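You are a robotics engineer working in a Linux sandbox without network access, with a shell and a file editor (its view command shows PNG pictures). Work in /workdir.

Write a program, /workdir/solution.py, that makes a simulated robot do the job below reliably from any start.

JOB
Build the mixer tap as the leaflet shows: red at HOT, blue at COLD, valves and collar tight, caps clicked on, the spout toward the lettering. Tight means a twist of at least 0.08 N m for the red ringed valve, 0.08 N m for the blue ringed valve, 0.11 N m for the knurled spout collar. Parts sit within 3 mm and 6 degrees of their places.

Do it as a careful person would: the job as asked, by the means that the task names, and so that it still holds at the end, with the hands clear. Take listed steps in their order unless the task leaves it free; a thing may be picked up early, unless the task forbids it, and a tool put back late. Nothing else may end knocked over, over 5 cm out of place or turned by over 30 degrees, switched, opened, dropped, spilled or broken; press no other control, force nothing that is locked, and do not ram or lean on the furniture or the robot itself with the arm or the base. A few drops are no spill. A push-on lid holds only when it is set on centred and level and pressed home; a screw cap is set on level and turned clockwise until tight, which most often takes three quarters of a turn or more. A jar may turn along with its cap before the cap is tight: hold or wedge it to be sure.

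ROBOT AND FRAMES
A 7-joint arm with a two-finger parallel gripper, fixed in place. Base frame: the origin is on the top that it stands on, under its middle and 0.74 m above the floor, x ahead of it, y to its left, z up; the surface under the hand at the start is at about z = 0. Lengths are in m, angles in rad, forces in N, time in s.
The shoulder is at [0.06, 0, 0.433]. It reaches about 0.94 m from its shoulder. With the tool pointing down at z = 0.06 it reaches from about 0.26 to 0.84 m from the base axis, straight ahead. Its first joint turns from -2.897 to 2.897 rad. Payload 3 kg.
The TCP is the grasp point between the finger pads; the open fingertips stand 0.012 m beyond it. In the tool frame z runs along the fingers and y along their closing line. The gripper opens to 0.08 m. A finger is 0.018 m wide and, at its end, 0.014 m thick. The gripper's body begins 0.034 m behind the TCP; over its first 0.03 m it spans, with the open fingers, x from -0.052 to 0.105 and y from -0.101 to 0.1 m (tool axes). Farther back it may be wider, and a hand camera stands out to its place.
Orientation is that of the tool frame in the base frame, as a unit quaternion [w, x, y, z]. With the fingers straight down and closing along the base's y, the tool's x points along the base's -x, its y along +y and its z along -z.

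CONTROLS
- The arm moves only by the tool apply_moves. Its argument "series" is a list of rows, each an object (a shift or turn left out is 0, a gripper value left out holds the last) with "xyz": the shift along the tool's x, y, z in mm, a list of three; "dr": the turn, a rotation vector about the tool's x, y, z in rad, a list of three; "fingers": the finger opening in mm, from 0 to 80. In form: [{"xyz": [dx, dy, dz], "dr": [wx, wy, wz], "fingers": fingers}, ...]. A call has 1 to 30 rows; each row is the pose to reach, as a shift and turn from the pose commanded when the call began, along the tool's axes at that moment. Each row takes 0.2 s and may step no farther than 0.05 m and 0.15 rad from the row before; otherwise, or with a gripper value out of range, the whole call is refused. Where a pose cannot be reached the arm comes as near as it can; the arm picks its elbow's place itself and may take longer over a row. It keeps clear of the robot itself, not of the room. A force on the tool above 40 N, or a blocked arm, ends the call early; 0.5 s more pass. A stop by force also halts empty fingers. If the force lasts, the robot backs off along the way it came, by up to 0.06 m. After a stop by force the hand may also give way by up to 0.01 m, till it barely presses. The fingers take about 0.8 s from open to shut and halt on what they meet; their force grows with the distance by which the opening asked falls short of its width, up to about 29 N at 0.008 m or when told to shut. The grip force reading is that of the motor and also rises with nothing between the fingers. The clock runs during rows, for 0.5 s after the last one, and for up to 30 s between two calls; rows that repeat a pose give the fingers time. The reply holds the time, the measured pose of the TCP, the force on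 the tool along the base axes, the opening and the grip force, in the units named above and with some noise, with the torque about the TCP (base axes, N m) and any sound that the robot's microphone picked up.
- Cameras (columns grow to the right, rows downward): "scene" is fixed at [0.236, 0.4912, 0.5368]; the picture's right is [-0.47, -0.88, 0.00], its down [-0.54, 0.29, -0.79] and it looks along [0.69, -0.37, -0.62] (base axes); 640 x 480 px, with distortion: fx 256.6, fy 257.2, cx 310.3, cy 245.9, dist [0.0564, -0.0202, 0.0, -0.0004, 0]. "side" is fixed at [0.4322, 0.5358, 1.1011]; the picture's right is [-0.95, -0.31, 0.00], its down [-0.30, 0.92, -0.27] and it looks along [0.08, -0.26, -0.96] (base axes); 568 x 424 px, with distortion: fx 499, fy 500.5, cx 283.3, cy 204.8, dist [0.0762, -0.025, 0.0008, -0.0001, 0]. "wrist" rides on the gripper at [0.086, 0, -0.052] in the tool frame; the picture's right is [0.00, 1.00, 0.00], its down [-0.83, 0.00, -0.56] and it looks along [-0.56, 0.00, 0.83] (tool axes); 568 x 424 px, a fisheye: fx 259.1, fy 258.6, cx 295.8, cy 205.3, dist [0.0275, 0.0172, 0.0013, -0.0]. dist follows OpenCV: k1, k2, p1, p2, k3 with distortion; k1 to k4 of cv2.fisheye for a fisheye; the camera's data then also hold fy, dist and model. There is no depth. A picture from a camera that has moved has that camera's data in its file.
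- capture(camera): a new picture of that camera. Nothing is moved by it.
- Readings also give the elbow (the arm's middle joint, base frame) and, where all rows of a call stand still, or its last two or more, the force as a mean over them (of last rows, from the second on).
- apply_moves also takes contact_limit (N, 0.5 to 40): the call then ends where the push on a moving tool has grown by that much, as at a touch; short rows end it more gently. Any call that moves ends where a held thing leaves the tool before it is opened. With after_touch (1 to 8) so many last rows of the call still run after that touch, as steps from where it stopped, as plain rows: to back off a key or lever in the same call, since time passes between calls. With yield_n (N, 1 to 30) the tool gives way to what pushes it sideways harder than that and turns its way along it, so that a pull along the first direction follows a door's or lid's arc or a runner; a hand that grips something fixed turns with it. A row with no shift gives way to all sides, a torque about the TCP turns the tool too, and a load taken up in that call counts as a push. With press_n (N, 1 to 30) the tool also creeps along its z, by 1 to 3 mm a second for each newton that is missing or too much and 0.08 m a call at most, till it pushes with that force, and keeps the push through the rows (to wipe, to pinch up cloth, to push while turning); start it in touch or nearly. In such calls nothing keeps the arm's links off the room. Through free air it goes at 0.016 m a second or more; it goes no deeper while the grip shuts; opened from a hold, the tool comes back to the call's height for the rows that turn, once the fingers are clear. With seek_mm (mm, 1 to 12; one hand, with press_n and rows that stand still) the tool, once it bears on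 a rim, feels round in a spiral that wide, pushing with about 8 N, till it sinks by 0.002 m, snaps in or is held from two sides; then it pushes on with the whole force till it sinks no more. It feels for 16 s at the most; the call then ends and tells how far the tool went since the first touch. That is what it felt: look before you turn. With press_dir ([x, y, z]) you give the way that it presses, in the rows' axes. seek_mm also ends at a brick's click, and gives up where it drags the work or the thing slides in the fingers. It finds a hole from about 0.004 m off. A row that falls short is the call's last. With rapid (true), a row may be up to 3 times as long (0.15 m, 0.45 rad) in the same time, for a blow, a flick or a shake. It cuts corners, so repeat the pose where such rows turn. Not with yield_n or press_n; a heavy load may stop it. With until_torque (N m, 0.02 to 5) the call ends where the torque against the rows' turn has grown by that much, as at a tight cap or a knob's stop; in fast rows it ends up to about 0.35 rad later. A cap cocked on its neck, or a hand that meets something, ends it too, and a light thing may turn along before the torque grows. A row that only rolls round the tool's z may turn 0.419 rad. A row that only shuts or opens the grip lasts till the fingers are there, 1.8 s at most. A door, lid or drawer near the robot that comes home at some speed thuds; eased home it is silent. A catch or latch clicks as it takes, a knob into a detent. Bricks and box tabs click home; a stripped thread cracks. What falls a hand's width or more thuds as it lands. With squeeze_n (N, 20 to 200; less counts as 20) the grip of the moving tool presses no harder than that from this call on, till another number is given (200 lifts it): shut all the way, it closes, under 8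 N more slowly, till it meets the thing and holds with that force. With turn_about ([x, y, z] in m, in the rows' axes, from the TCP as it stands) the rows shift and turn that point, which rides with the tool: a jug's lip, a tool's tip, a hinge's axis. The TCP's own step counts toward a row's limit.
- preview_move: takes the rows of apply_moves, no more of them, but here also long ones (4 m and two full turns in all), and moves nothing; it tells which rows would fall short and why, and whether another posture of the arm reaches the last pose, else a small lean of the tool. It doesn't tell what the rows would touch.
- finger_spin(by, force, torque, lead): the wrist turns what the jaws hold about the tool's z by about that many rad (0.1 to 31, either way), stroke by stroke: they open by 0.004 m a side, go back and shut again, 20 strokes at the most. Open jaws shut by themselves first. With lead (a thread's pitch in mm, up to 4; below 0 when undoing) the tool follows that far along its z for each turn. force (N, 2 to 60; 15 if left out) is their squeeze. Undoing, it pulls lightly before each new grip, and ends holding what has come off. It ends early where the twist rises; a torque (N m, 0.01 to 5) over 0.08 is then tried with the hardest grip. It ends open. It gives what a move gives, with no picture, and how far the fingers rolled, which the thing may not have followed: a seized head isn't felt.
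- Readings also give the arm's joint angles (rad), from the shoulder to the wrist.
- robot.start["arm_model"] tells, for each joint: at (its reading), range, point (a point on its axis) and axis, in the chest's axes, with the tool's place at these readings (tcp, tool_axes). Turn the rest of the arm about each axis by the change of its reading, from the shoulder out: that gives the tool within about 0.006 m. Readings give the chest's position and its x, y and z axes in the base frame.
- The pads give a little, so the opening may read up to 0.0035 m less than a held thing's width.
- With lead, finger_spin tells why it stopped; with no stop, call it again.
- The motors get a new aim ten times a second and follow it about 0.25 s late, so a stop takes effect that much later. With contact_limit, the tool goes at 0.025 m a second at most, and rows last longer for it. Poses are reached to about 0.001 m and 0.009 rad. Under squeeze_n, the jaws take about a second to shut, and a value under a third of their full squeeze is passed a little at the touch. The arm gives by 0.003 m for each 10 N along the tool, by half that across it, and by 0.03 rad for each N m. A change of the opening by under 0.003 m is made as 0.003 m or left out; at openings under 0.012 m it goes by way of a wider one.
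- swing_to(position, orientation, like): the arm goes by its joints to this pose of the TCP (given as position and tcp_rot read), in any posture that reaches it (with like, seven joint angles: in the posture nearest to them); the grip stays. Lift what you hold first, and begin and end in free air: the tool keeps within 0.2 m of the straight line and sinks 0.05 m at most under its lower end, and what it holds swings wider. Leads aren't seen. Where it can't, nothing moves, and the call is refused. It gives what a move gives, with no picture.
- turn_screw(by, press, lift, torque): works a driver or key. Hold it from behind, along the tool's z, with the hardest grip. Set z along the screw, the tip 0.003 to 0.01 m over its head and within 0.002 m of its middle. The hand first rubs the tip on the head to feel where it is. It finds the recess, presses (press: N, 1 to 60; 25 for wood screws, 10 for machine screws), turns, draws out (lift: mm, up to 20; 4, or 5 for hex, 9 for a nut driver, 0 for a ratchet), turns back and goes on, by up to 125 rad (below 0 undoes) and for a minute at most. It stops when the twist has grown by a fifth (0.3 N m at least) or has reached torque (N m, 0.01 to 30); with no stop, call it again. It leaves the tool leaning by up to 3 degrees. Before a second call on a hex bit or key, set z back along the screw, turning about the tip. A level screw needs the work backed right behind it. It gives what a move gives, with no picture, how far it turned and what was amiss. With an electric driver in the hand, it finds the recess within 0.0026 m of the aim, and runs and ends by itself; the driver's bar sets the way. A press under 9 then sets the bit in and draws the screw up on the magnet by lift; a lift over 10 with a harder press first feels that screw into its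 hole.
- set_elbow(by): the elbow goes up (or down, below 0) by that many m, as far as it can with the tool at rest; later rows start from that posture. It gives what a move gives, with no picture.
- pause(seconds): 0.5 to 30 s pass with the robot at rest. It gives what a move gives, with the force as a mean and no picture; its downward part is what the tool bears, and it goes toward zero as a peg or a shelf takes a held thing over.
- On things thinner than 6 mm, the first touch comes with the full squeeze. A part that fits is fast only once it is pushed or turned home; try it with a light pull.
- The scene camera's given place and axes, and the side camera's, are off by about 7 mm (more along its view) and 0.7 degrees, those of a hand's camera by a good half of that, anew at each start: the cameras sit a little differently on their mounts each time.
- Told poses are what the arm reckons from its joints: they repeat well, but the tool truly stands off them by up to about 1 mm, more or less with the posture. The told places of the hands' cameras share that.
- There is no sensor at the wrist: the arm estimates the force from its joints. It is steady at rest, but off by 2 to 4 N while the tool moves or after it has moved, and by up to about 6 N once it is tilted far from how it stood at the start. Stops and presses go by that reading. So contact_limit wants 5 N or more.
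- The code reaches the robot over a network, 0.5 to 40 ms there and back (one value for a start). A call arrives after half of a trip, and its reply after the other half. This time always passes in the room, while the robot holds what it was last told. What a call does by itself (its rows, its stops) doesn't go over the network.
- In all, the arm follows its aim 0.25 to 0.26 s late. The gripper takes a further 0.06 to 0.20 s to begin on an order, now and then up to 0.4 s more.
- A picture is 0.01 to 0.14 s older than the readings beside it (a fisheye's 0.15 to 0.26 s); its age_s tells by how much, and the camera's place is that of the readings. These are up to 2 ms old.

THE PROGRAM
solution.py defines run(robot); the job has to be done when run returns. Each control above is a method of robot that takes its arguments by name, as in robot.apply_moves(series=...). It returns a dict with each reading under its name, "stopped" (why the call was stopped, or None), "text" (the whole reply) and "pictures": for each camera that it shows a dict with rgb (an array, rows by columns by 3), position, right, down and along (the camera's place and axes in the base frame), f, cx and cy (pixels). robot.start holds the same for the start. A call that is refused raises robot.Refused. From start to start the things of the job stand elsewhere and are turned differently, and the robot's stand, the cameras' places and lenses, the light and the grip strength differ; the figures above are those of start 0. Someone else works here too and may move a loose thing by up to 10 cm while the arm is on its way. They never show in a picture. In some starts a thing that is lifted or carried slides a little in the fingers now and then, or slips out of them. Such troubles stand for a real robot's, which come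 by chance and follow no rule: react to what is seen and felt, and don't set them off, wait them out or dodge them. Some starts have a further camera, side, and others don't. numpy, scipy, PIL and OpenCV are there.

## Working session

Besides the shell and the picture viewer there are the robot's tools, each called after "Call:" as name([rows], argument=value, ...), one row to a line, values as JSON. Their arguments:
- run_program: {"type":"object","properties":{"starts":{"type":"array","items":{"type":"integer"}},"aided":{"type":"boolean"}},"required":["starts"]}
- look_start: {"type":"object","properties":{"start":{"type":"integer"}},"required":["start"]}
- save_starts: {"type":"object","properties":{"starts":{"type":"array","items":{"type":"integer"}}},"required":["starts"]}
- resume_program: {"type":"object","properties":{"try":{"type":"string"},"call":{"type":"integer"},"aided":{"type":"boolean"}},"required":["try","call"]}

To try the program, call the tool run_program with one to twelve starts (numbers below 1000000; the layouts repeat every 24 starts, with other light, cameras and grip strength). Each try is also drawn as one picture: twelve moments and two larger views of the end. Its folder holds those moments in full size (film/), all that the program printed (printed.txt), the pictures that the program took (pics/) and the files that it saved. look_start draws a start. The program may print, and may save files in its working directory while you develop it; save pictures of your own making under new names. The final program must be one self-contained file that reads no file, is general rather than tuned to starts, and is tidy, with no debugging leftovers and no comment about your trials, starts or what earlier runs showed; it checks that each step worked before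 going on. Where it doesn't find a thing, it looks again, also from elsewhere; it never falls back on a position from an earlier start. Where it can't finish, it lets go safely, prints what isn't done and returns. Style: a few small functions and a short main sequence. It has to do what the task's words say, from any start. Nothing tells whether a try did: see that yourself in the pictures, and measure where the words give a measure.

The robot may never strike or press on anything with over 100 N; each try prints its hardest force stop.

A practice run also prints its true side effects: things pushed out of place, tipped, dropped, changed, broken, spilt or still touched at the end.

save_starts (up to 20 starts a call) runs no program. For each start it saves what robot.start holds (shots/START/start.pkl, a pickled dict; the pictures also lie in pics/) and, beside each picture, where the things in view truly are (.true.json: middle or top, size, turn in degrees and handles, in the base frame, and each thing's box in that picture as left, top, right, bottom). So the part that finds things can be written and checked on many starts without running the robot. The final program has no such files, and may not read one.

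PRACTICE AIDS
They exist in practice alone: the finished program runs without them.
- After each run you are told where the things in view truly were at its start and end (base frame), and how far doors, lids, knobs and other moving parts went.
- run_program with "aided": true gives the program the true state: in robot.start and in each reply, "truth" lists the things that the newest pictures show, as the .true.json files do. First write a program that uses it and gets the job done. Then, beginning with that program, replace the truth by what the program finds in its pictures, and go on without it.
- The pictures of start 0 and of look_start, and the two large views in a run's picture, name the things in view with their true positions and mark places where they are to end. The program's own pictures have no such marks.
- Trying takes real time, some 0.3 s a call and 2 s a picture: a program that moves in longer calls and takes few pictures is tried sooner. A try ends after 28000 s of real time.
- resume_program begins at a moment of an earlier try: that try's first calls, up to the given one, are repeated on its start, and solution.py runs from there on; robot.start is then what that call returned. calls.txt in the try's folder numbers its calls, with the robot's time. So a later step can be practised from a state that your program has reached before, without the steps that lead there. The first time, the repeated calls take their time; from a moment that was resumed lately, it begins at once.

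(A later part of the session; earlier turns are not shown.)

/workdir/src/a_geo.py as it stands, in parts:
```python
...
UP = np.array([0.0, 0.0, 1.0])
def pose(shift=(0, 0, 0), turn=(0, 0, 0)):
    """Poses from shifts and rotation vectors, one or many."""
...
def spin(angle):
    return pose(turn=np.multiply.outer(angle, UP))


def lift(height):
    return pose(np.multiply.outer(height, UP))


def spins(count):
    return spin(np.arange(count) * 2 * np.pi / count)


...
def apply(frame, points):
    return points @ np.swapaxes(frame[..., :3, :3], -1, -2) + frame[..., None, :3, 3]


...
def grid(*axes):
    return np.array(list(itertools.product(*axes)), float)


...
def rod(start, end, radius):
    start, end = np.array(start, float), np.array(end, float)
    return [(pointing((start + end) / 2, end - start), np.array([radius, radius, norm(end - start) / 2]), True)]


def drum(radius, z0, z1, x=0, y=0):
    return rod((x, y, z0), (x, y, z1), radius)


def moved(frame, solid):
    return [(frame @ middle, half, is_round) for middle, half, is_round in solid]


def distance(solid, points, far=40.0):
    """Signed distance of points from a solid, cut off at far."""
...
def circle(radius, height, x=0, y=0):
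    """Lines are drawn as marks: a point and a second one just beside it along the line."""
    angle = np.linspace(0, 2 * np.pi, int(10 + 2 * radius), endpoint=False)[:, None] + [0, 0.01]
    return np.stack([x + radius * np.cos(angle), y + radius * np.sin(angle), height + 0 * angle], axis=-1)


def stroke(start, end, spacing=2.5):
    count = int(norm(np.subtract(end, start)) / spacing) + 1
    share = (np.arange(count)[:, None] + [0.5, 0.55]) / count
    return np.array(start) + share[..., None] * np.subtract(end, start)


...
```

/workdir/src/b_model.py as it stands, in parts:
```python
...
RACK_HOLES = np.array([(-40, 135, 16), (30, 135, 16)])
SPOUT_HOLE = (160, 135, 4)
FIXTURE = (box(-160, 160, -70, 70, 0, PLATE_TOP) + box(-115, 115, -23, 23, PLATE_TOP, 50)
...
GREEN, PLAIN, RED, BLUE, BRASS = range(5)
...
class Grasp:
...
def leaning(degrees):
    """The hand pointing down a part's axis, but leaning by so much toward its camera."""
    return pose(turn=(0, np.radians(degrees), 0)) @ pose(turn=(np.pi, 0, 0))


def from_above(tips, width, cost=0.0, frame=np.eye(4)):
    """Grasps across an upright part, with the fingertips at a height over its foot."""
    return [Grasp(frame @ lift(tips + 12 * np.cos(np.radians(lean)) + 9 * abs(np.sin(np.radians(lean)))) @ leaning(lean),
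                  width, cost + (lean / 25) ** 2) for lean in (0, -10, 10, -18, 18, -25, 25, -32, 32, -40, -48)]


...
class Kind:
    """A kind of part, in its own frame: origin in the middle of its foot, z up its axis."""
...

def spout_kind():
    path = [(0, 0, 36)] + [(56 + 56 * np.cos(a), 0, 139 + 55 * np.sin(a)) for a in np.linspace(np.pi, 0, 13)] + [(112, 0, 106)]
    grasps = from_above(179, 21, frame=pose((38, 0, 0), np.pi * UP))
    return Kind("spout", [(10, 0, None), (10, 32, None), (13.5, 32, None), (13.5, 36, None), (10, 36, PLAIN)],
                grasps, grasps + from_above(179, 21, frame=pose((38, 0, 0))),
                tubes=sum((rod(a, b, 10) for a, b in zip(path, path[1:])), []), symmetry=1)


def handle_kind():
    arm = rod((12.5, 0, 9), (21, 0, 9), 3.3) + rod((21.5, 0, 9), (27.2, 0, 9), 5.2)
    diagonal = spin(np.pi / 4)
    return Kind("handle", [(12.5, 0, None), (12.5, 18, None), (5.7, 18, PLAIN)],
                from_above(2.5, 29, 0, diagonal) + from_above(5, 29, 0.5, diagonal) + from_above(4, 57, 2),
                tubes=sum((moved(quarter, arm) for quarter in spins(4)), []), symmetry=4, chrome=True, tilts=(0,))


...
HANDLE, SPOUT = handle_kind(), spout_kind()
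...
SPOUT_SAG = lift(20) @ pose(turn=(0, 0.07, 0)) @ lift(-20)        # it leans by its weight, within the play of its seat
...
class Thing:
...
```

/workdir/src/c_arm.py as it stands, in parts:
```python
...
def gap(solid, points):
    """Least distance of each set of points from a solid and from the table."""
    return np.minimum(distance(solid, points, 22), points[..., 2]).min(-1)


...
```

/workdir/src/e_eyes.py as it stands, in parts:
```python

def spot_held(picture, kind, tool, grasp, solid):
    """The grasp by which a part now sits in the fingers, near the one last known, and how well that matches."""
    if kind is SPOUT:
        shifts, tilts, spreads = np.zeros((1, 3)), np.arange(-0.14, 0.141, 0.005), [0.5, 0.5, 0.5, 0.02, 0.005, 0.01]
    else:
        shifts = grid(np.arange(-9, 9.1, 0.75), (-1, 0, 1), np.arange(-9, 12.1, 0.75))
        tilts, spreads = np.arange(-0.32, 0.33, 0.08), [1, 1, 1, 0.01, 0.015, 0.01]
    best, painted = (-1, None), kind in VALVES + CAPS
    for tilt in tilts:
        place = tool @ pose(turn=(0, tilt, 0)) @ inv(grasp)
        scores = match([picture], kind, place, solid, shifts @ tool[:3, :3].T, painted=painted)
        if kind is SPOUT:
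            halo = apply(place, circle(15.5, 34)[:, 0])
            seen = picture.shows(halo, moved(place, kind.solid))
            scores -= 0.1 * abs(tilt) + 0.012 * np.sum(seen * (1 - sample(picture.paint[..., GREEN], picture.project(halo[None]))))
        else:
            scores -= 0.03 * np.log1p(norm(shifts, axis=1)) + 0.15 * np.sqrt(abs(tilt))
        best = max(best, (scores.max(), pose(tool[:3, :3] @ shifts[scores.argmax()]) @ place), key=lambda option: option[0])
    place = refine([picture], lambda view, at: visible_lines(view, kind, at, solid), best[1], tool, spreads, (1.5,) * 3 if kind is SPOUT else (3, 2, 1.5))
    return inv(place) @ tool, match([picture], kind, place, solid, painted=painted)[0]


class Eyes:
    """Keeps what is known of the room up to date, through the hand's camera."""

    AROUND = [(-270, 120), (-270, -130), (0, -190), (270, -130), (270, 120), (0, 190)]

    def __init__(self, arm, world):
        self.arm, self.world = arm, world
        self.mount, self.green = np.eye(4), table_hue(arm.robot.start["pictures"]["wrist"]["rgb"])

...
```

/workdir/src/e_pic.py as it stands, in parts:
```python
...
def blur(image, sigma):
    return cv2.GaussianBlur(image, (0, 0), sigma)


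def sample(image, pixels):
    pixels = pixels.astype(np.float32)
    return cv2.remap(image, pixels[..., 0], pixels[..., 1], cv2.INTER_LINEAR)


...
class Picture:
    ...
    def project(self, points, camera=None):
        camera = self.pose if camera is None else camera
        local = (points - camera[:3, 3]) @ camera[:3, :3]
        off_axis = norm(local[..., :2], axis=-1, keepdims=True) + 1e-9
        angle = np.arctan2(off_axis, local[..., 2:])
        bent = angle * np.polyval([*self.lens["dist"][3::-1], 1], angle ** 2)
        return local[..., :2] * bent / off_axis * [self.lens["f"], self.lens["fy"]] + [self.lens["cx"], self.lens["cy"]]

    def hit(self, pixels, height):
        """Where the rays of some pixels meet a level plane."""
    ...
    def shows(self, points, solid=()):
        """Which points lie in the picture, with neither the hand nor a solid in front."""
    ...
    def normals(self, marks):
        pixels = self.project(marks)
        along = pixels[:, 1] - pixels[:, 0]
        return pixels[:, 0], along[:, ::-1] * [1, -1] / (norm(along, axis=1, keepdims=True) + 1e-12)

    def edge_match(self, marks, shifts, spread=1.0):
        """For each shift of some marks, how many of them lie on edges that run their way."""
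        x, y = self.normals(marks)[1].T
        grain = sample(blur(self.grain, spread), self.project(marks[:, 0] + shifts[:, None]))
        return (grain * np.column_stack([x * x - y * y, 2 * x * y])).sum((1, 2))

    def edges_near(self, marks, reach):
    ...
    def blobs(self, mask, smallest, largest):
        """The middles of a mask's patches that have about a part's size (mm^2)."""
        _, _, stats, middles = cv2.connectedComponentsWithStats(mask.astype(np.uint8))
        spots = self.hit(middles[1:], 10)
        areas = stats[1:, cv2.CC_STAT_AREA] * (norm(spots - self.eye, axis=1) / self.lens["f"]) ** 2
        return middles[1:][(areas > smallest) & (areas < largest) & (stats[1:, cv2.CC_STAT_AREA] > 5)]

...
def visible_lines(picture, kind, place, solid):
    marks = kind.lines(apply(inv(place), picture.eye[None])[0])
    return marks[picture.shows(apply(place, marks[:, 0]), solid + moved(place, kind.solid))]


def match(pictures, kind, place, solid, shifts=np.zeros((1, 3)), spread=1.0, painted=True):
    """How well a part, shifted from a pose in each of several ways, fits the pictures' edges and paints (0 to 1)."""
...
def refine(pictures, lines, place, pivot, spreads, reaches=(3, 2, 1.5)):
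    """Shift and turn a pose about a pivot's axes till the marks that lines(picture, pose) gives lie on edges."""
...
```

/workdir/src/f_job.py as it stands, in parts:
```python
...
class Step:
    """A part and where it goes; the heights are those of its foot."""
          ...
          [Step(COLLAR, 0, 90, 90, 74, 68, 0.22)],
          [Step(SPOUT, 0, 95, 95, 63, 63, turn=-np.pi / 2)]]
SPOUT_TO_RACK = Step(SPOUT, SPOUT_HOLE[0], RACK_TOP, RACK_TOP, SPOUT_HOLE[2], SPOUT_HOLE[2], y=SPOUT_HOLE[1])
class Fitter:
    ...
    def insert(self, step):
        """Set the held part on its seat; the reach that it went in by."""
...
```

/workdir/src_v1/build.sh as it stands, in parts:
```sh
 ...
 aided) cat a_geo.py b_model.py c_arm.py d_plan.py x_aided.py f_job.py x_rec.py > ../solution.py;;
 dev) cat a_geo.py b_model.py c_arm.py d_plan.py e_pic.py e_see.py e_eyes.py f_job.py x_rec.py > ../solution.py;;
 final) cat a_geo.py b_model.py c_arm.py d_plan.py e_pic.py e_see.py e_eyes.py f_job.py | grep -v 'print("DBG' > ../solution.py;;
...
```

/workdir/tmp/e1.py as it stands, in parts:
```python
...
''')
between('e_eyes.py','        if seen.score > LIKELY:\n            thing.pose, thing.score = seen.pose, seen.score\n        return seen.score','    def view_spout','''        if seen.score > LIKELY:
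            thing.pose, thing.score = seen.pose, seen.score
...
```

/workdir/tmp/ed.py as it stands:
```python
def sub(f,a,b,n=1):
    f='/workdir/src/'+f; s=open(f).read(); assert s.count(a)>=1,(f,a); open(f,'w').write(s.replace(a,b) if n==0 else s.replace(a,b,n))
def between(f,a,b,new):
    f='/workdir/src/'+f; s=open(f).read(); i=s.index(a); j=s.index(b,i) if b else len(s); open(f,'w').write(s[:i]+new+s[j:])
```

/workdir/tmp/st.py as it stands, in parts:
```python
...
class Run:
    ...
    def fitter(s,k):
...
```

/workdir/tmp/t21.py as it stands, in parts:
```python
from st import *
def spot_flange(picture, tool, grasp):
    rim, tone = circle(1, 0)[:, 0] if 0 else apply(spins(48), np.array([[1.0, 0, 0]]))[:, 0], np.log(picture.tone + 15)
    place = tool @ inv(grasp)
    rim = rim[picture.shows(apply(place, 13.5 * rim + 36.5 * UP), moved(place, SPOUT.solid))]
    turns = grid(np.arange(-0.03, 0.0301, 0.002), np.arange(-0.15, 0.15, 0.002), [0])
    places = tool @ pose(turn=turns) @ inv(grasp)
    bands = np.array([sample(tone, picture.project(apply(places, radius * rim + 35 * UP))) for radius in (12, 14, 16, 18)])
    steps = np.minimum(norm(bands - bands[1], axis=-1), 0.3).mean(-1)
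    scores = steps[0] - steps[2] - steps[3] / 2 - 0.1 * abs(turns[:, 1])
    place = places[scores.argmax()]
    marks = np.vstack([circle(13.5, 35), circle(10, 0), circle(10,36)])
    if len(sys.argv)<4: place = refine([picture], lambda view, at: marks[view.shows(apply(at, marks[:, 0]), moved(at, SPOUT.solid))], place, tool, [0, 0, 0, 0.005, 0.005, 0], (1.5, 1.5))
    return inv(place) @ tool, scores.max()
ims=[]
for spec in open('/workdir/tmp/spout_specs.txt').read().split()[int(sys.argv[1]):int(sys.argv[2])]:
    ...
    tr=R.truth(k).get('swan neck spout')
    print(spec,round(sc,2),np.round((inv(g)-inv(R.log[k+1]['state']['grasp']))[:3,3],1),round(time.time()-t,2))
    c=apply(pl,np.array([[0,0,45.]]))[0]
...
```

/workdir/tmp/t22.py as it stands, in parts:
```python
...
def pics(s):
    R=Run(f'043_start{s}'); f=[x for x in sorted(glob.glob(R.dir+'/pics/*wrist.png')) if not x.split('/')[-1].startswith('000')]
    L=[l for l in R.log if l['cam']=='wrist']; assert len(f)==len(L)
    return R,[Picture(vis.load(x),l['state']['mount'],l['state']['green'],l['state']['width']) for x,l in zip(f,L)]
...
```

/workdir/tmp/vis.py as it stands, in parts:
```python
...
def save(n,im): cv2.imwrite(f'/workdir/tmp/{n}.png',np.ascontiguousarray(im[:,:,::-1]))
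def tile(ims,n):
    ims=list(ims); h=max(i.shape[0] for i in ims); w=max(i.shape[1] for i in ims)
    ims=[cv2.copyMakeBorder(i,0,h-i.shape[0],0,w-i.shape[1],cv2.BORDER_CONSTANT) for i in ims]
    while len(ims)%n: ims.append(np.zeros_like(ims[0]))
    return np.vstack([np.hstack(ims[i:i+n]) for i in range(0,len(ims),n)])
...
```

View /workdir/tmp/a.png

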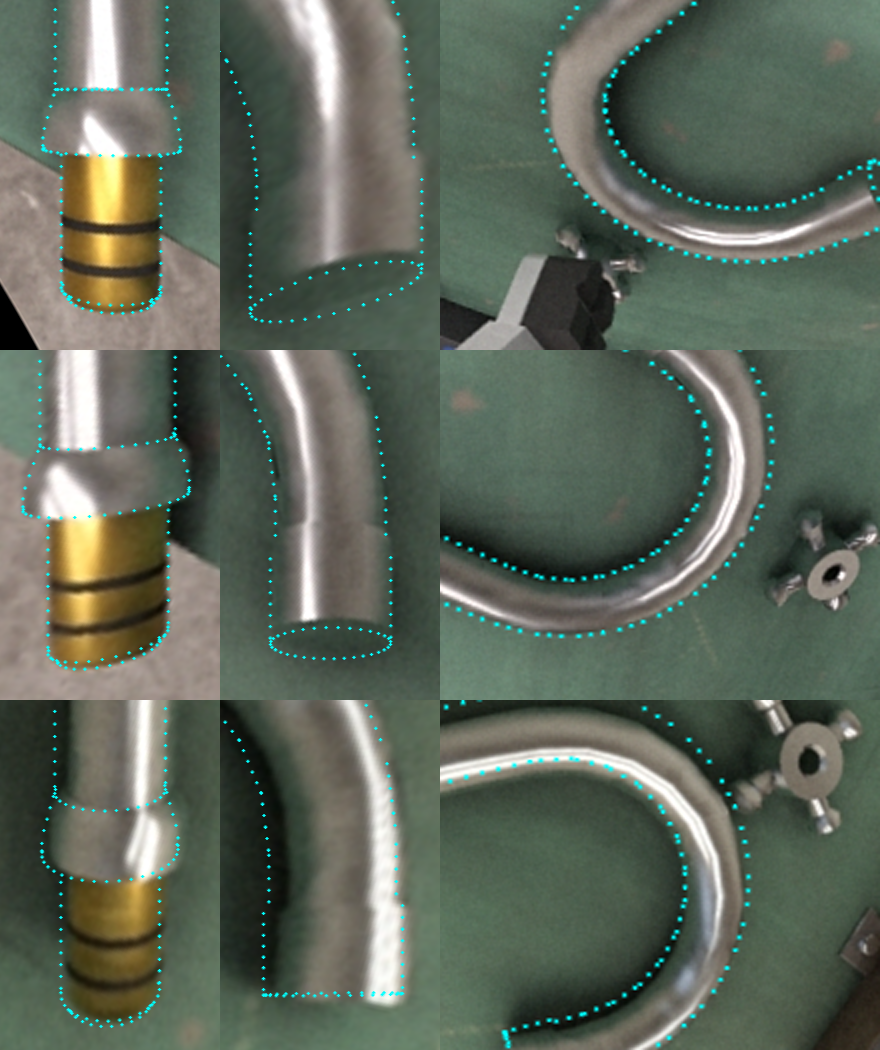

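```bash
cd /workdir; cp -r src src_bak_043
cat tmp/ed.py; python3 - <<'E'
import sys; sys.path.insert(0,'tmp')
from ed import *
s=open('src/b_model.py').read()
a=s.index('def spout_kind'); b=s.index('def handle_kind')
s=s[:a]+'''def spout_kind():
    path = [(0, 0, 42)] + [(55 + 55 * np.cos(a), 0, 136 + 55 * np.sin(a)) for a in np.linspace(np.pi, 0, 13)] + [(110, 0, 124)]
    profile = [(8.3, 0, None), (9.8, 2, None), (9.8, 30, BRASS), (13.5, 30, None), (13.3, 34, None), (11, 42, None)]
    grasps = from_above(177, 22, frame=pose((38, 0, 0), np.pi * UP))
    return Kind("spout", profile, grasps, grasps + from_above(177, 22, frame=pose((38, 0, 0))),
                tubes=sum((rod(a, b, 11) for a, b in zip(path, path[1:])), drum(12, 106, 124, 110)), symmetry=1)


'''+s[b:]
s=s.replace('SPOUT_HOLE = (160, 135, 4)','SPOUT_HOLE = (160, 135, 6)')
open('src/b_model.py','w').write(s)
s=open('src/f_job.py').read()
s=s.replace('Step(SPOUT, 0, 95, 95, 63, 63,','Step(SPOUT, 0, 95, 95, 65, 65,')
open('src/f_job.py','w').write(s)

s=open('tmp/t21.py').read()
a=s.index('def spot_flange'); b=s.index('ims=[]')
s=s[:a]+'''def spot_flange(picture, tool, grasp):
    grasp=lift(-2)@grasp
    rim, tone = apply(spins(48), np.array([[1.0, 0, 0]]))[:, 0], np.log(picture.tone + 15)
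    place = tool @ inv(grasp)
    rim = rim[picture.shows(apply(place, 14 * rim + 31 * UP), moved(place, SPOUT.solid))]
    turns = grid(np.arange(-0.03, 0.0301, 0.002), np.arange(-0.15, 0.15, 0.002), [0])
    places = tool @ pose(turn=turns) @ inv(grasp)
    bands = np.array([sample(tone, picture.project(apply(places, radius * rim + 31 * UP))) for radius in (12.5, 14.5, 16.5, 18.5)])
    steps = np.minimum(norm(bands - bands[1], axis=-1), 0.3).mean(-1)
    scores = steps[0] - steps[2] - steps[3] / 2 - 0.1 * abs(turns[:, 1])
    place = places[scores.argmax()]
    if len(sys.argv)<4: place = refine([picture], lambda view, at: (lambda m:m[m[:,0,2]<43])(visible_lines(view,SPOUT,at,[])), place, tool, [0, 0, 0, 0.01, 0.01, 0], (1.5, 1.5))
    return inv(place) @ tool, scores.max()
'''+s[b:]
s=s.replace("(inv(g)-inv(R.log[k+1]['state']['grasp']))","(inv(g)-inv(lift(-2)@R.log[k+1]['state']['grasp']))")
open('tmp/t21.py','w').write(s)
E
python3 tmp/t21.py 0 44 | paste - - 
```

```text
def sub(f,a,b,n=1):
    f='/workdir/src/'+f; s=open(f).read(); assert s.count(a)>=1,(f,a); open(f,'w').write(s.replace(a,b) if n==0 else s.replace(a,b,n))
def between(f,a,b,new):
    f='/workdir/src/'+f; s=open(f).read(); i=s.index(a); j=s.index(b,i) if b else len(s); open(f,'w').write(s[:i]+new+s[j:])
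027_start72:107 0.16 [-0.3  0.1  0.2] 0.07	027_start73:94 0.19 [ 0.9 -0.2 -0.2] 0.06
027_start74:94 0.18 [ 2.8 -0.5 -0. ] 0.06	027_start75:100 0.18 [-0.2 -0.2  0.3] 0.06
027_start77:99 0.2 [ 0.   0.2 -0.1] 0.06	027_start78:95 0.16 [0.5 0.  0.6] 0.06
027_start79:89 0.17 [ 5.9 -0.1 -0.6] 0.06	027_start79:91 0.2 [ 5.9 -0.1 -0.5] 0.06
027_start79:93 0.21 [ 6.  -0.2 -0.5] 0.06	027_start79:95 0.21 [ 6.  -0.4 -0.5] 0.07
027_start79:97 0.21 [ 5.9 -0.6 -0.4] 0.06	027_start79:99 0.16 [ 0.2 -0.  -0.1] 0.07
027_start79:104 0.19 [ 2.2  0.2 -0.4] 0.06	027_start79:106 0.22 [ 0.4  0.2 -0.2] 0.07
027_start80:97 0.21 [ 0.   0.2 -0.1] 0.06	027_start82:97 0.18 [ 1.4  0.2 -0.2] 0.08
027_start83:88 0.16 [ 1.3 -0.7 -0.2] 0.06	042_start84:91 0.11 [ 2.4 -0.6 -0.3] 0.06
042_start84:93 0.17 [ 0.9  0.3 -0.2] 0.06	042_start85:83 0.15 [-1.7 -4.3  0.4] 0.06
042_start85:85 0.2 [ 1.8 -4.6  0.3] 0.06	042_start85:87 0.19 [-1.1 -4.2  0.2] 0.06
042_start85:89 0.21 [ 0.1 -3.2  0.1] 0.06	042_start85:91 0.18 [ 1.5 -1.9  0. ] 0.07
042_start85:93 0.09 [ 6.5 -0.2 -0.2] 0.06	042_start85:95 0.1 [ 6.4 -1.2 -0.3] 0.07
042_start85:97 0.1 [ 4.2 -0.8 -0.2] 0.06	042_start85:99 0.11 [ 6.9 -1.1 -0.3] 0.07
042_start85:101 0.08 [ 6.7 -1.8 -0.3] 0.06	042_start85:103 0.13 [ 7.2 -1.9 -0.4] 0.06
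042_start85:105 0.09 [ 7.3 -1.8 -0.6] 0.06	042_start85:107 0.12 [20.7  0.1 -1.7] 0.06
042_start86:88 0.16 [ 1.2 -0.3 -0.2] 0.06	042_start86:90 0.19 [ 1.5 -0.1 -0.3] 0.07
042_start87:82 0.2 [-0.8  1.8 -0.3] 0.06	042_start89:85 0.16 [ 0.9  0.2 -0.2] 0.06
042_start89:87 0.18 [ 2.4 -0.1 -0.5] 0.06	042_start90:109 0.05 [-0.1  0.5  0.1] 0.06
042_start90:111 0.2 [ 0.2 -0.1  0.1] 0.06	042_start91:90 0.07 [-5.3 -0.4 -0.2] 0.06
042_start91:92 0.19 [ 0.4  0.  -0.1] 0.06	042_start92:88 0.21 [ 0.1  0.1 -0.3] 0.06
042_start93:100 0.19 [-1.3  3.  -0.2] 0.07	042_start94:91 0.18 [ 0.2  0.  -0.5] 0.07
```

View /workdir/tmp/a.png

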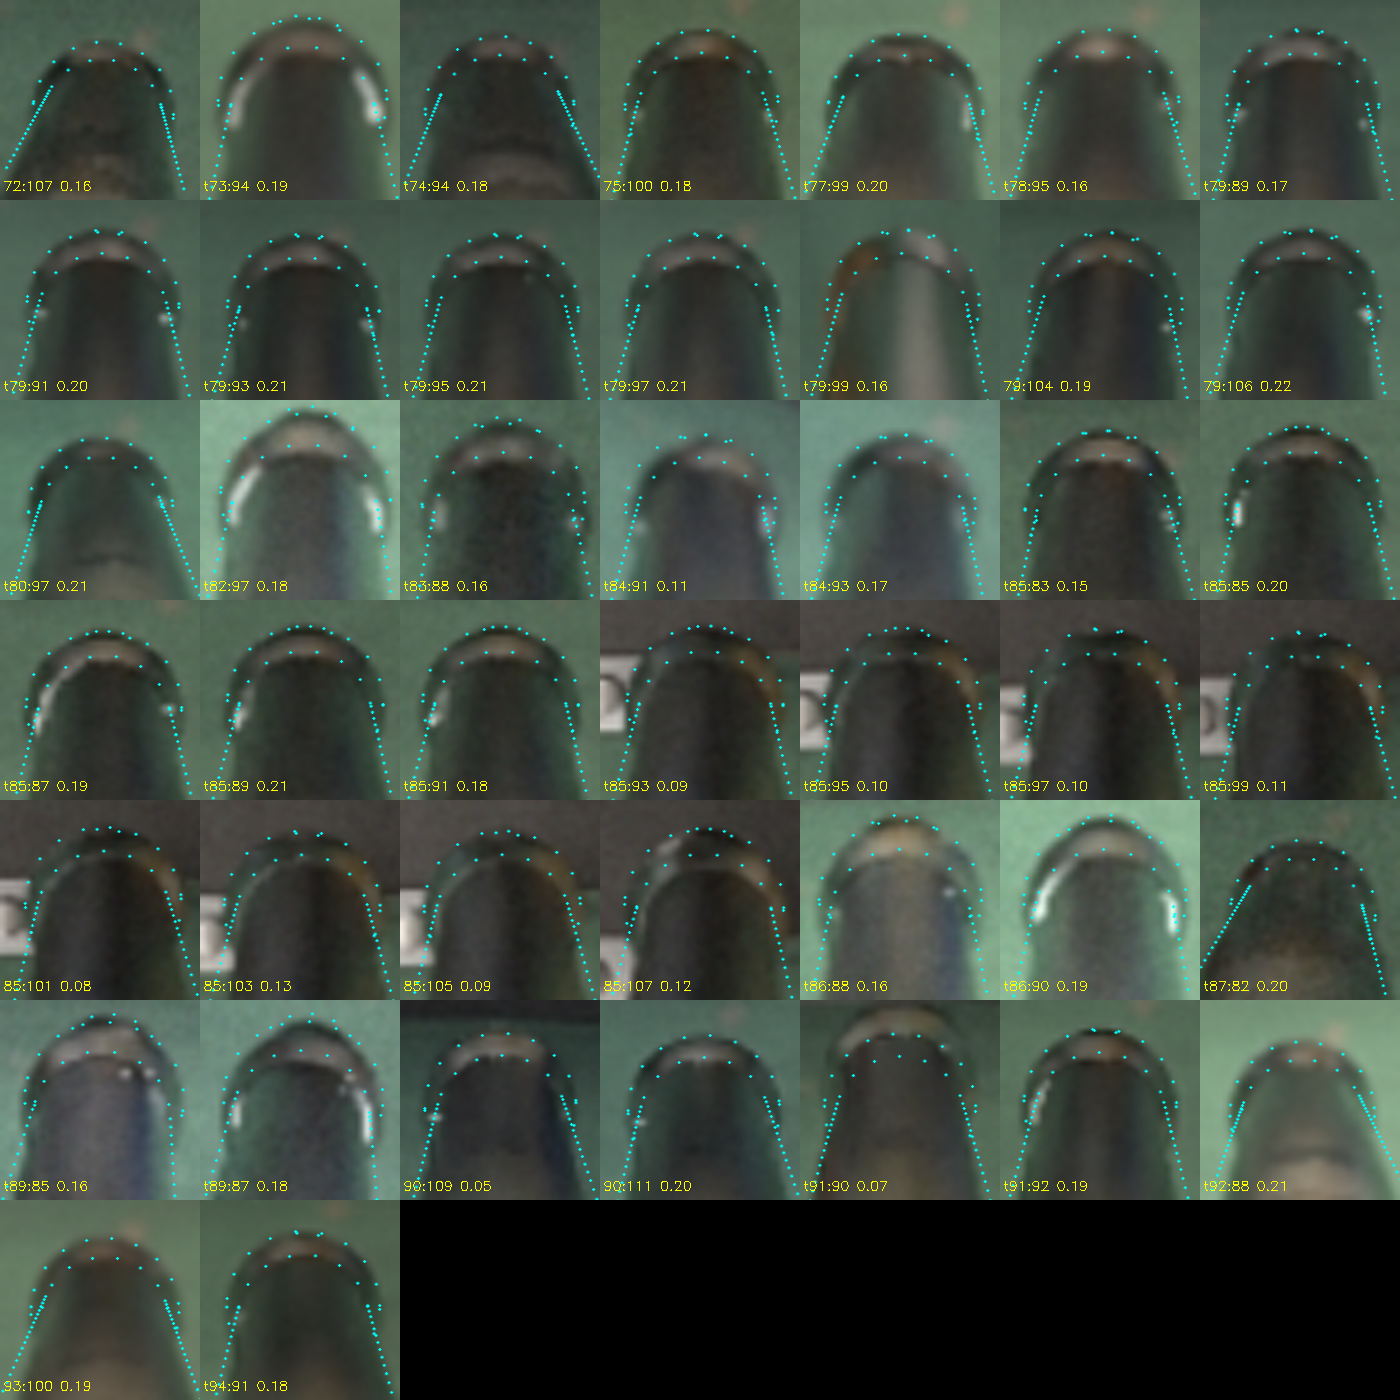

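```bash
cd /workdir; grep -h "DBG end" runs/042_*/log.txt runs/027_*/log.txt | grep -o "('spout'[^)]*)" | tr '\n' ' '; python3 - <<'E'
import sys; sys.path.insert(0,'tmp')
from ed import *
between('b_model.py','def spout_kind','def handle_kind','''def spout_kind():
    profile = [(8.3, 0, None), (9.8, 2, None), (9.8, 30, BRASS), (13.5, 30, None), (13.3, 34, None), (11, 42, None)]
    arch = [from_above(177, 22, frame=pose((38, 0, 0), turn * UP)) for turn in (np.pi, 0)]
    riser = [Grasp(lift(height) @ spin(side + roll) @ pose((5.5, 0, 0)) @ leaning(lean) @ spin(0), 22, 3 + abs(height - 125) / 8 + 3 * abs(roll))
             for height in (125, 117, 133) for side in (np.pi / 2, -np.pi / 2) for roll in (0, -0.3, 0.3) for lean in (56, 66, 78, 90)]
    return Kind("spout", profile, arch[0] + riser, arch[0] + arch[1], symmetry=1,
                tubes=sum((rod(a, b, 11) for a, b in zip(SPOUT_PATH, SPOUT_PATH[1:])), drum(12, 106, 124, 110)))


''')
sub('b_model.py',' @ spin(0), 22,',', 22,')
sub('b_model.py','def spout_kind','''SPOUT_PATH = [(0, 0, 42)] + [(55 + 55 * np.cos(a), 0, 136 + 55 * np.sin(a)) for a in np.linspace(np.pi, 0, 13)] + [(110, 0, 124)]


def spout_kind''')
sub('e_pic.py','''        along = pixels[:, 1] - pixels[:, 0]
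        return pixels[:, 0], along[:, ::-1] * [1, -1] / (norm(along, axis=1, keepdims=True) + 1e-12)
''','''        along = pixels[..., 1, :] - pixels[..., 0, :]
        return pixels[..., 0, :], along[..., ::-1] * [1, -1] / (norm(along, axis=-1, keepdims=True) + 1e-12)
''')
sub('e_pic.py','''        """For each shift of some marks, how many of them lie on edges that run their way."""
        x, y = self.normals(marks)[1].T
        grain = sample(blur(self.grain, spread), self.project(marks[:, 0] + shifts[:, None]))
        return (grain * np.column_stack([x * x - y * y, 2 * x * y])).sum((1, 2))
''','''        """For each shift of some marks, or for each set of them, how many lie on edges that run their way."""
        x, y = np.moveaxis(self.normals(marks)[1], -1, 0)
        grain = sample(blur(self.grain, spread), self.project(marks[..., 0, :] + shifts[:, None]))
        return (grain * np.stack([x * x - y * y, 2 * x * y], axis=-1)).sum((1, 2))
''')
between('e_see.py','def spot_held',None,'''def spout_feet(pictures, solid):
    """The points where the brass foot of a fallen spout may be."""
    feet, brass = [], [blur(picture.paint[..., BRASS], 2) for picture in pictures]
    for picture, mask in zip(pictures, brass):
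        for pixel in picture.blobs(mask > 0.4, 120, 2500):
            ray = np.array([picture.hit(pixel, height) for height in range(12, 130, 3)])
            votes = sum(view.shows(ray, solid) * (sample(own, view.project(ray[None]))[0] - 0.15) for view, own in zip(pictures, brass))
            votes = votes - ray[:, 2] / 1000 - 9 * (distance(solid, ray) < 5)
            if votes.max() > 0.1:
                feet.append((votes.max(), ray[votes.argmax()]))
    feet = [foot for _, foot in sorted(feet, key=lambda option: -option[0])]
    return [foot for index, foot in enumerate(feet) if all(norm(foot - other) > 12 for other in feet[:index])][:8]


def spot_spout(pictures, world):
    """The spout as some pictures show it: standing in the rack or the tap, or fallen with its foot in view."""
    solid, options = world.solid(), []
    axis = np.vstack([stroke(a, b, 12) for a, b in zip(SPOUT_PATH, SPOUT_PATH[1:])])
    yaw, pitch, roll = np.radians(grid(range(0, 360, 5), range(54, 115, 6), range(0, 360, 15))).T
    fallen = spin(yaw) @ pose(turn=np.outer(pitch, (0, 1, 0))) @ spin(roll) @ lift(-15)
    groups = [world.tap @ pose(hole) @ spins(90) @ SPOUT_SAG for hole in (SPOUT_HOLE, SPOUT_SEAT)]
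    for foot in spout_feet(pictures, solid):
        gaps = gap(solid, apply(pose(foot) @ fallen, axis[:, 0]))
        groups.append(pose(foot) @ fallen[(gaps > 3) & (gaps < 20)])
    for places in filter(len, groups):
        marks = apply(places, axis.reshape(-1, 3)).reshape(len(places), -1, 2, 3)
        middle = marks.mean((0, 1, 2))
        scores = sum(picture.edge_match(marks, np.zeros((1, 3)), 1400 / norm(picture.eye - middle)) for picture in pictures)
        for place in places[np.argsort(-scores)[:3]]:
            place = refine(pictures, lambda picture, at: visible_lines(picture, SPOUT, at, solid), place,
                           place @ pose((38, 0, 110)), [4, 4, 4, 0.05, 0.05, 0.1], (6, 4, 3, 2))
            options.append(Thing(SPOUT, place, score=match(pictures, SPOUT, place, solid)[0]))
    return max(options, key=lambda thing: thing.score)


def spot_flange(picture, tool, grasp):
    """The grasp by which the spout hangs, from the outline of its flange before a plain ground, and how clear that is."""
    rim, place = apply(spins(48), np.array([[1.0, 0, 0]]))[:, 0], tool @ inv(grasp)
    rim = rim[picture.shows(apply(place, 14 * rim + 31 * UP), moved(place, SPOUT.solid))]
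    if not len(rim):
        return grasp, 0.0
    turns = grid(np.arange(-0.04, 0.041, 0.002), np.arange(-0.15, 0.151, 0.002), [0])
    places = tool @ pose(turn=turns) @ inv(grasp)
    bands = np.log([sample(picture.tone + 15, picture.project(apply(places, radius * rim + 31 * UP))) for radius in (12.5, 14.5, 16.5, 18.5)])
    inside, _, outside, beyond = np.minimum(norm(bands - bands[1], axis=-1), 0.3).mean(-1)
    scores = inside - outside - beyond / 2 - 0.1 * norm(turns, axis=1)

    def flange(view, at):
        marks = visible_lines(view, SPOUT, at, [])
        return marks[marks[:, 0, 2] < 43]

    return inv(refine([picture], flange, places[scores.argmax()], tool, [0, 0, 0, 0.01, 0.01, 0], (1.5, 1.5))) @ tool, scores.max() / 0.3


def spot_held(picture, kind, tool, grasp, solid):
    """The grasp by which a part now sits in the fingers, near the one last known, and how well that matches."""
    shifts = grid(np.arange(-9, 9.1, 0.75), (-1, 0, 1), np.arange(-9, 12.1, 0.75))
    best, painted = (-1, None), kind in VALVES + CAPS
    for tilt in np.arange(-4, 5) * (0.02 if kind is SPOUT else 0.08):
        place = tool @ pose(turn=(0, tilt, 0)) @ inv(grasp)
        scores = match([picture], kind, place, solid, shifts @ tool[:3, :3].T, painted=painted)
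        scores -= 0.03 * np.log1p(norm(shifts, axis=1)) + 0.15 * np.sqrt(abs(tilt))
        best = max(best, (scores.max(), pose(tool[:3, :3] @ shifts[scores.argmax()]) @ place), key=lambda option: option[0])
    place = refine([picture], lambda view, at: visible_lines(view, kind, at, solid), best[1], tool, [1, 1, 1, 0.01, 0.015, 0.01])
    return inv(place) @ tool, match([picture], kind, place, solid, painted=painted)[0]
''')
sub('b_model.py','SPOUT_HOLE = (160, 135, 6)','SPOUT_HOLE, SPOUT_SEAT = (160, 135, 6), (0, 0, 65)')
E
cat > tmp/t24.py <<'E'
from t22 import *
from multiprocessing import Pool
def job(s):
    R,P=pics(s); L=[l for l in R.log if l['cam']=='wrist']; out=[]
    ks=[k for k,l in enumerate(L) if l['state']['held'] is None and not any(t[0]=='spout' for t in l['state']['things']) and k>8]
    F=R.fitter(R.log.index(L[ks[0]])); txt=''
    tr=[t for l in R.log[-4:] for t in l['truth'] if 'swan' in t['name']]
    for name,sel in (('tour',[k for k in ks if 'tour' in L[k]['tag']]),('close',[k for k in ks if 'tour' not in L[k]['tag']])):
        if not sel: continue
        t=time.time(); ps=[P[k] for k in sel]; feet=spout_feet(ps,F.world.solid()); th=spot_spout(ps,F.world); c=apply(th.pose,np.array([[54.25,0,101]]))[0]
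        txt+=f"{s} {name} n{len(sel)} feet {len(feet)} score {th.score:.2f} err {np.round(c-1000*np.array(tr[-1]['centre']),1) if tr else None} tilt {np.degrees(np.arccos(th.pose[2,2])):.0f} roll {np.degrees(np.arcsin(th.pose[2,0])):.0f} {time.time()-t:.0f}s\n"
        p=min(ps,key=lambda p:norm(p.project(c)-[284,180])); im=p.lens['rgb'].copy()
        m=apply(th.pose,visible_lines(p,SPOUT,th.pose,[]))
        if len(m):
            for u,v in p.project(m[:,0])[::2]: cv2.circle(im,(int(u*8),int(v*8)),4,(0,255,255),-1,cv2.LINE_AA,3)
        cv2.putText(im,f'{s} {name}',(3,14),0,.5,(255,255,0),1); out.append(cv2.resize(im,None,fx=.6,fy=.6,interpolation=cv2.INTER_AREA))
    return txt,out
with Pool(6) as pool: res=pool.map(job,range(200,212))
print(''.join(r[0] for r in res)); vis.save('a',vis.tile(sum((r[1] for r in res),[])[:20],4))
E
nproc; OMP_NUM_THREADS=1 python3 tmp/t24.py
```

```text
('spout', 5, 0.0, 56) ('spout', 97, -93.0, -15) ('spout', 4, 44.0, 57) ('spout', 4, -135.0, 57) ('spout', 2, 84.0, 5) ('spout', 5, 0.0, 56) ('spout', 5, -90.0, 56) ('spout', 5, -90.0, 56) ('spout', 4, -1.0, 57) ('spout', 5, -134.0, 57) ('spout', 4, -136.0, 57) ('spout', 1, 90.0, 4) ('spout', 5, -135.0, 56) ('spout', 5, 45.0, 57) ('spout', 4, -136.0, 57) ('spout', 4, -180.0, 57) ('spout', 1, 90.0, 4) ('spout', 4, 1.0, 57) ('spout', 5, -137.0, 57) ('spout', 5, -135.0, 56) ('spout', 5, 0.0, 56) ('spout', 1, -45.0, 4) ('spout', 4, 1.0, 57) ('spout', 4, -90.0, 57) 2Traceback (most recent call last):
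  File "<stdin>", line 32, in <module>
  File "/workdir/tmp/ed.py", line 4, in between
    f='/workdir/src/'+f; s=open(f).read(); i=s.index(a); j=s.index(b,i) if b else len(s); open(f,'w').write(s[:i]+new+s[j:])
                                             ~~~~~~~^^^
ValueError: substring not found
multiprocessing.pool.RemoteTraceback: 
"""
Traceback (most recent call last):
  File "/workdir/tmp/t24.py", line 10, in job
    t=time.time(); ps=[P[k] for k in sel]; feet=spout_feet(ps,F.world.solid()); th=spot_spout(ps,F.world); c=apply(th.pose,np.array([[54.25,0,101]]))[0]
                                                ^^^^^^^^^^
NameError: name 'spout_feet' is not defined
"""

The above exception was the direct cause of the following exception:

Traceback (most recent call last):
  File "/workdir/tmp/t24.py", line 18, in <module>
    with Pool(6) as pool: res=pool.map(job,range(200,212))
                              ~~~~~~~~^^^^^^^^^^^^^^^^^^^^
NameError: name 'spout_feet' is not defined
```

```bash
cd /workdir; python3 - <<'E'
import sys; sys.path.insert(0,'tmp')
from ed import *
between('e_eyes.py','def spot_held','class Eyes','')
s=open('src/e_see.py').read().rstrip('\n')+'\n\n\n'+'''def spout_feet(pictures, solid):
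    """The points where the brass foot of a fallen spout may be."""
    feet, brass = [], [blur(picture.paint[..., BRASS], 2) for picture in pictures]
    for picture, mask in zip(pictures, brass):
        for pixel in picture.blobs(mask > 0.4, 120, 2500):
            ray = np.array([picture.hit(pixel, height) for height in range(12, 130, 3)])
            votes = sum(view.shows(ray, solid) * (sample(own, view.project(ray[None]))[0] - 0.15) for view, own in zip(pictures, brass))
            votes = votes - ray[:, 2] / 1000 - 9 * (distance(solid, ray) < 5)
            if votes.max() > 0.1:
                feet.append((votes.max(), ray[votes.argmax()]))
    feet = [foot for _, foot in sorted(feet, key=lambda option: -option[0])]
    return [foot for index, foot in enumerate(feet) if all(norm(foot - other) > 12 for other in feet[:index])][:8]


def spot_spout(pictures, world):
    """The spout as some pictures show it: standing in the rack or the tap, or fallen with its foot in view."""
    solid, options = world.solid(), []
    axis = np.vstack([stroke(a, b, 12) for a, b in zip(SPOUT_PATH, SPOUT_PATH[1:])])
    yaw, pitch, roll = np.radians(grid(range(0, 360, 5), range(54, 115, 6), range(0, 360, 15))).T
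    fallen = spin(yaw) @ pose(turn=np.outer(pitch, (0, 1, 0))) @ spin(roll) @ lift(-15)
    groups = [world.tap @ pose(hole) @ spins(90) @ SPOUT_SAG for hole in (SPOUT_HOLE, SPOUT_SEAT)]
    for foot in spout_feet(pictures, solid):
        gaps = gap(solid, apply(pose(foot) @ fallen, axis[:, 0]))
        groups.append(pose(foot) @ fallen[(gaps > 3) & (gaps < 20)])
    for places in filter(len, groups):
        marks = apply(places, axis.reshape(-1, 3)).reshape(len(places), -1, 2, 3)
        middle = marks.mean((0, 1, 2))
        scores = sum(picture.edge_match(marks, np.zeros((1, 3)), 1400 / norm(picture.eye - middle)) for picture in pictures)
        for place in places[np.argsort(-scores)[:3]]:
            place = refine(pictures, lambda picture, at: visible_lines(picture, SPOUT, at, solid), place,
                           place @ pose((38, 0, 110)), [4, 4, 4, 0.05, 0.05, 0.1], (6, 4, 3, 2))
            options.append(Thing(SPOUT, place, score=match(pictures, SPOUT, place, solid)[0]))
    return max(options, key=lambda thing: thing.score)


def spot_flange(picture, tool, grasp):
    """The grasp by which the spout hangs, from the outline of its flange before a plain ground, and how clear that is."""
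    rim, place = apply(spins(48), np.array([[1.0, 0, 0]]))[:, 0], tool @ inv(grasp)
    rim = rim[picture.shows(apply(place, 14 * rim + 31 * UP), moved(place, SPOUT.solid))]
    if not len(rim):
        return grasp, 0.0
    turns = grid(np.arange(-0.04, 0.041, 0.002), np.arange(-0.15, 0.151, 0.002), [0])
    places = tool @ pose(turn=turns) @ inv(grasp)
    bands = np.log([sample(picture.tone + 15, picture.project(apply(places, radius * rim + 31 * UP))) for radius in (12.5, 14.5, 16.5, 18.5)])
    inside, _, outside, beyond = np.minimum(norm(bands - bands[1], axis=-1), 0.3).mean(-1)
    scores = inside - outside - beyond / 2 - 0.1 * norm(turns, axis=1)

    def flange(view, at):
        marks = visible_lines(view, SPOUT, at, [])
        return marks[marks[:, 0, 2] < 43]

    return inv(refine([picture], flange, places[scores.argmax()], tool, [0, 0, 0, 0.01, 0.01, 0], (1.5, 1.5))) @ tool, scores.max() / 0.3


def spot_held(picture, kind, tool, grasp, solid):
    """The grasp by which a part now sits in the fingers, near the one last known, and how well that matches."""
    shifts = grid(np.arange(-9, 9.1, 0.75), (-1, 0, 1), np.arange(-9, 12.1, 0.75))
    best, painted = (-1, None), kind in VALVES + CAPS
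    for tilt in np.arange(-4, 5) * (0.02 if kind is SPOUT else 0.08):
        place = tool @ pose(turn=(0, tilt, 0)) @ inv(grasp)
        scores = match([picture], kind, place, solid, shifts @ tool[:3, :3].T, painted=painted)
        scores -= 0.03 * np.log1p(norm(shifts, axis=1)) + 0.15 * np.sqrt(abs(tilt))
        best = max(best, (scores.max(), pose(tool[:3, :3] @ shifts[scores.argmax()]) @ place), key=lambda option: option[0])
    place = refine([picture], lambda view, at: visible_lines(view, kind, at, solid), best[1], tool, [1, 1, 1, 0.01, 0.015, 0.01])
    return inv(place) @ tool, match([picture], kind, place, solid, painted=painted)[0]
'''
open('src/e_see.py','w').write(s)
sub('b_model.py','SPOUT_HOLE = (160, 135, 6)','SPOUT_HOLE, SPOUT_SEAT = (160, 135, 6), (0, 0, 65)')
E
head -5 src/e_eyes.py; sed -i 's/Pool(6)/Pool(2)/' tmp/t24.py; OMP_NUM_THREADS=1 python3 tmp/t24.py
```

```text
class Eyes:
    """Keeps what is known of the room up to date, through the hand's camera."""

200 tour n6 feet 8 score 0.40 err [-581.6   96.4   62.5] tilt 84 roll 42 8s
201 tour n5 feet 8 score 0.43 err [ 149.8 -210.8  -67.6] tilt 112 roll 64 7s
201 close n3 feet 5 score 0.41 err [ 241.7 -136.8 -102.8] tilt 59 roll -37 3s
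202 tour n4 feet 8 score 0.38 err [-235.9  -71.3  -37.7] tilt 69 roll 25 5s
202 close n3 feet 8 score 0.57 err [ 0.4 -0.6 -1.9] tilt 2 roll -2 5s
203 tour n6 feet 8 score 0.31 err [-418.7  336.1   47.9] tilt 95 roll -14 9s
203 close n3 feet 4 score 0.43 err [-201.8  310.9   53.9] tilt 99 roll 69 2s
204 tour n5 feet 8 score 0.47 err [197.2 272.6  21.4] tilt 89 roll -11 6s
204 close n3 feet 2 score 0.61 err [ 0.2 -2.9 -1.5] tilt 92 roll 2 1s
205 tour n6 feet 8 score 0.55 err [10.1 -1.1 10. ] tilt 87 roll 9 8s
205 close n3 feet 1 score 0.52 err [ 8.5 -4.4 15.6] tilt 89 roll 12 1s
206 tour n6 feet 8 score 0.44 err [-352.2 -464.6   76.5] tilt 83 roll 76 7s
207 tour n6 feet 8 score 0.40 err [405.9 216.2  72.7] tilt 83 roll 71 9s
207 close n3 feet 5 score 0.63 err [ 6.2 -1.   5.6] tilt 95 roll 2 2s
208 tour n6 feet 8 score 0.52 err [ 1.2  0.1 -3.9] tilt 2 roll -2 9s
208 close n3 feet 5 score 0.60 err [-0.5  1.3 -4.5] tilt 4 roll -4 3s
209 tour n6 feet 8 score 0.52 err [ -22.8 1546.   793.7] tilt 74 roll -71 6s
210 tour n6 feet 8 score 0.42 err [ 360.4 -163.    33.5] tilt 86 roll 19 7s
210 close n3 feet 2 score 0.59 err [-3.   0.3 -0.6] tilt 90 roll 1 1s
211 tour n6 feet 8 score 0.42 err [1497.6  -62.4  796.8] tilt 95 roll 85 8s
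```

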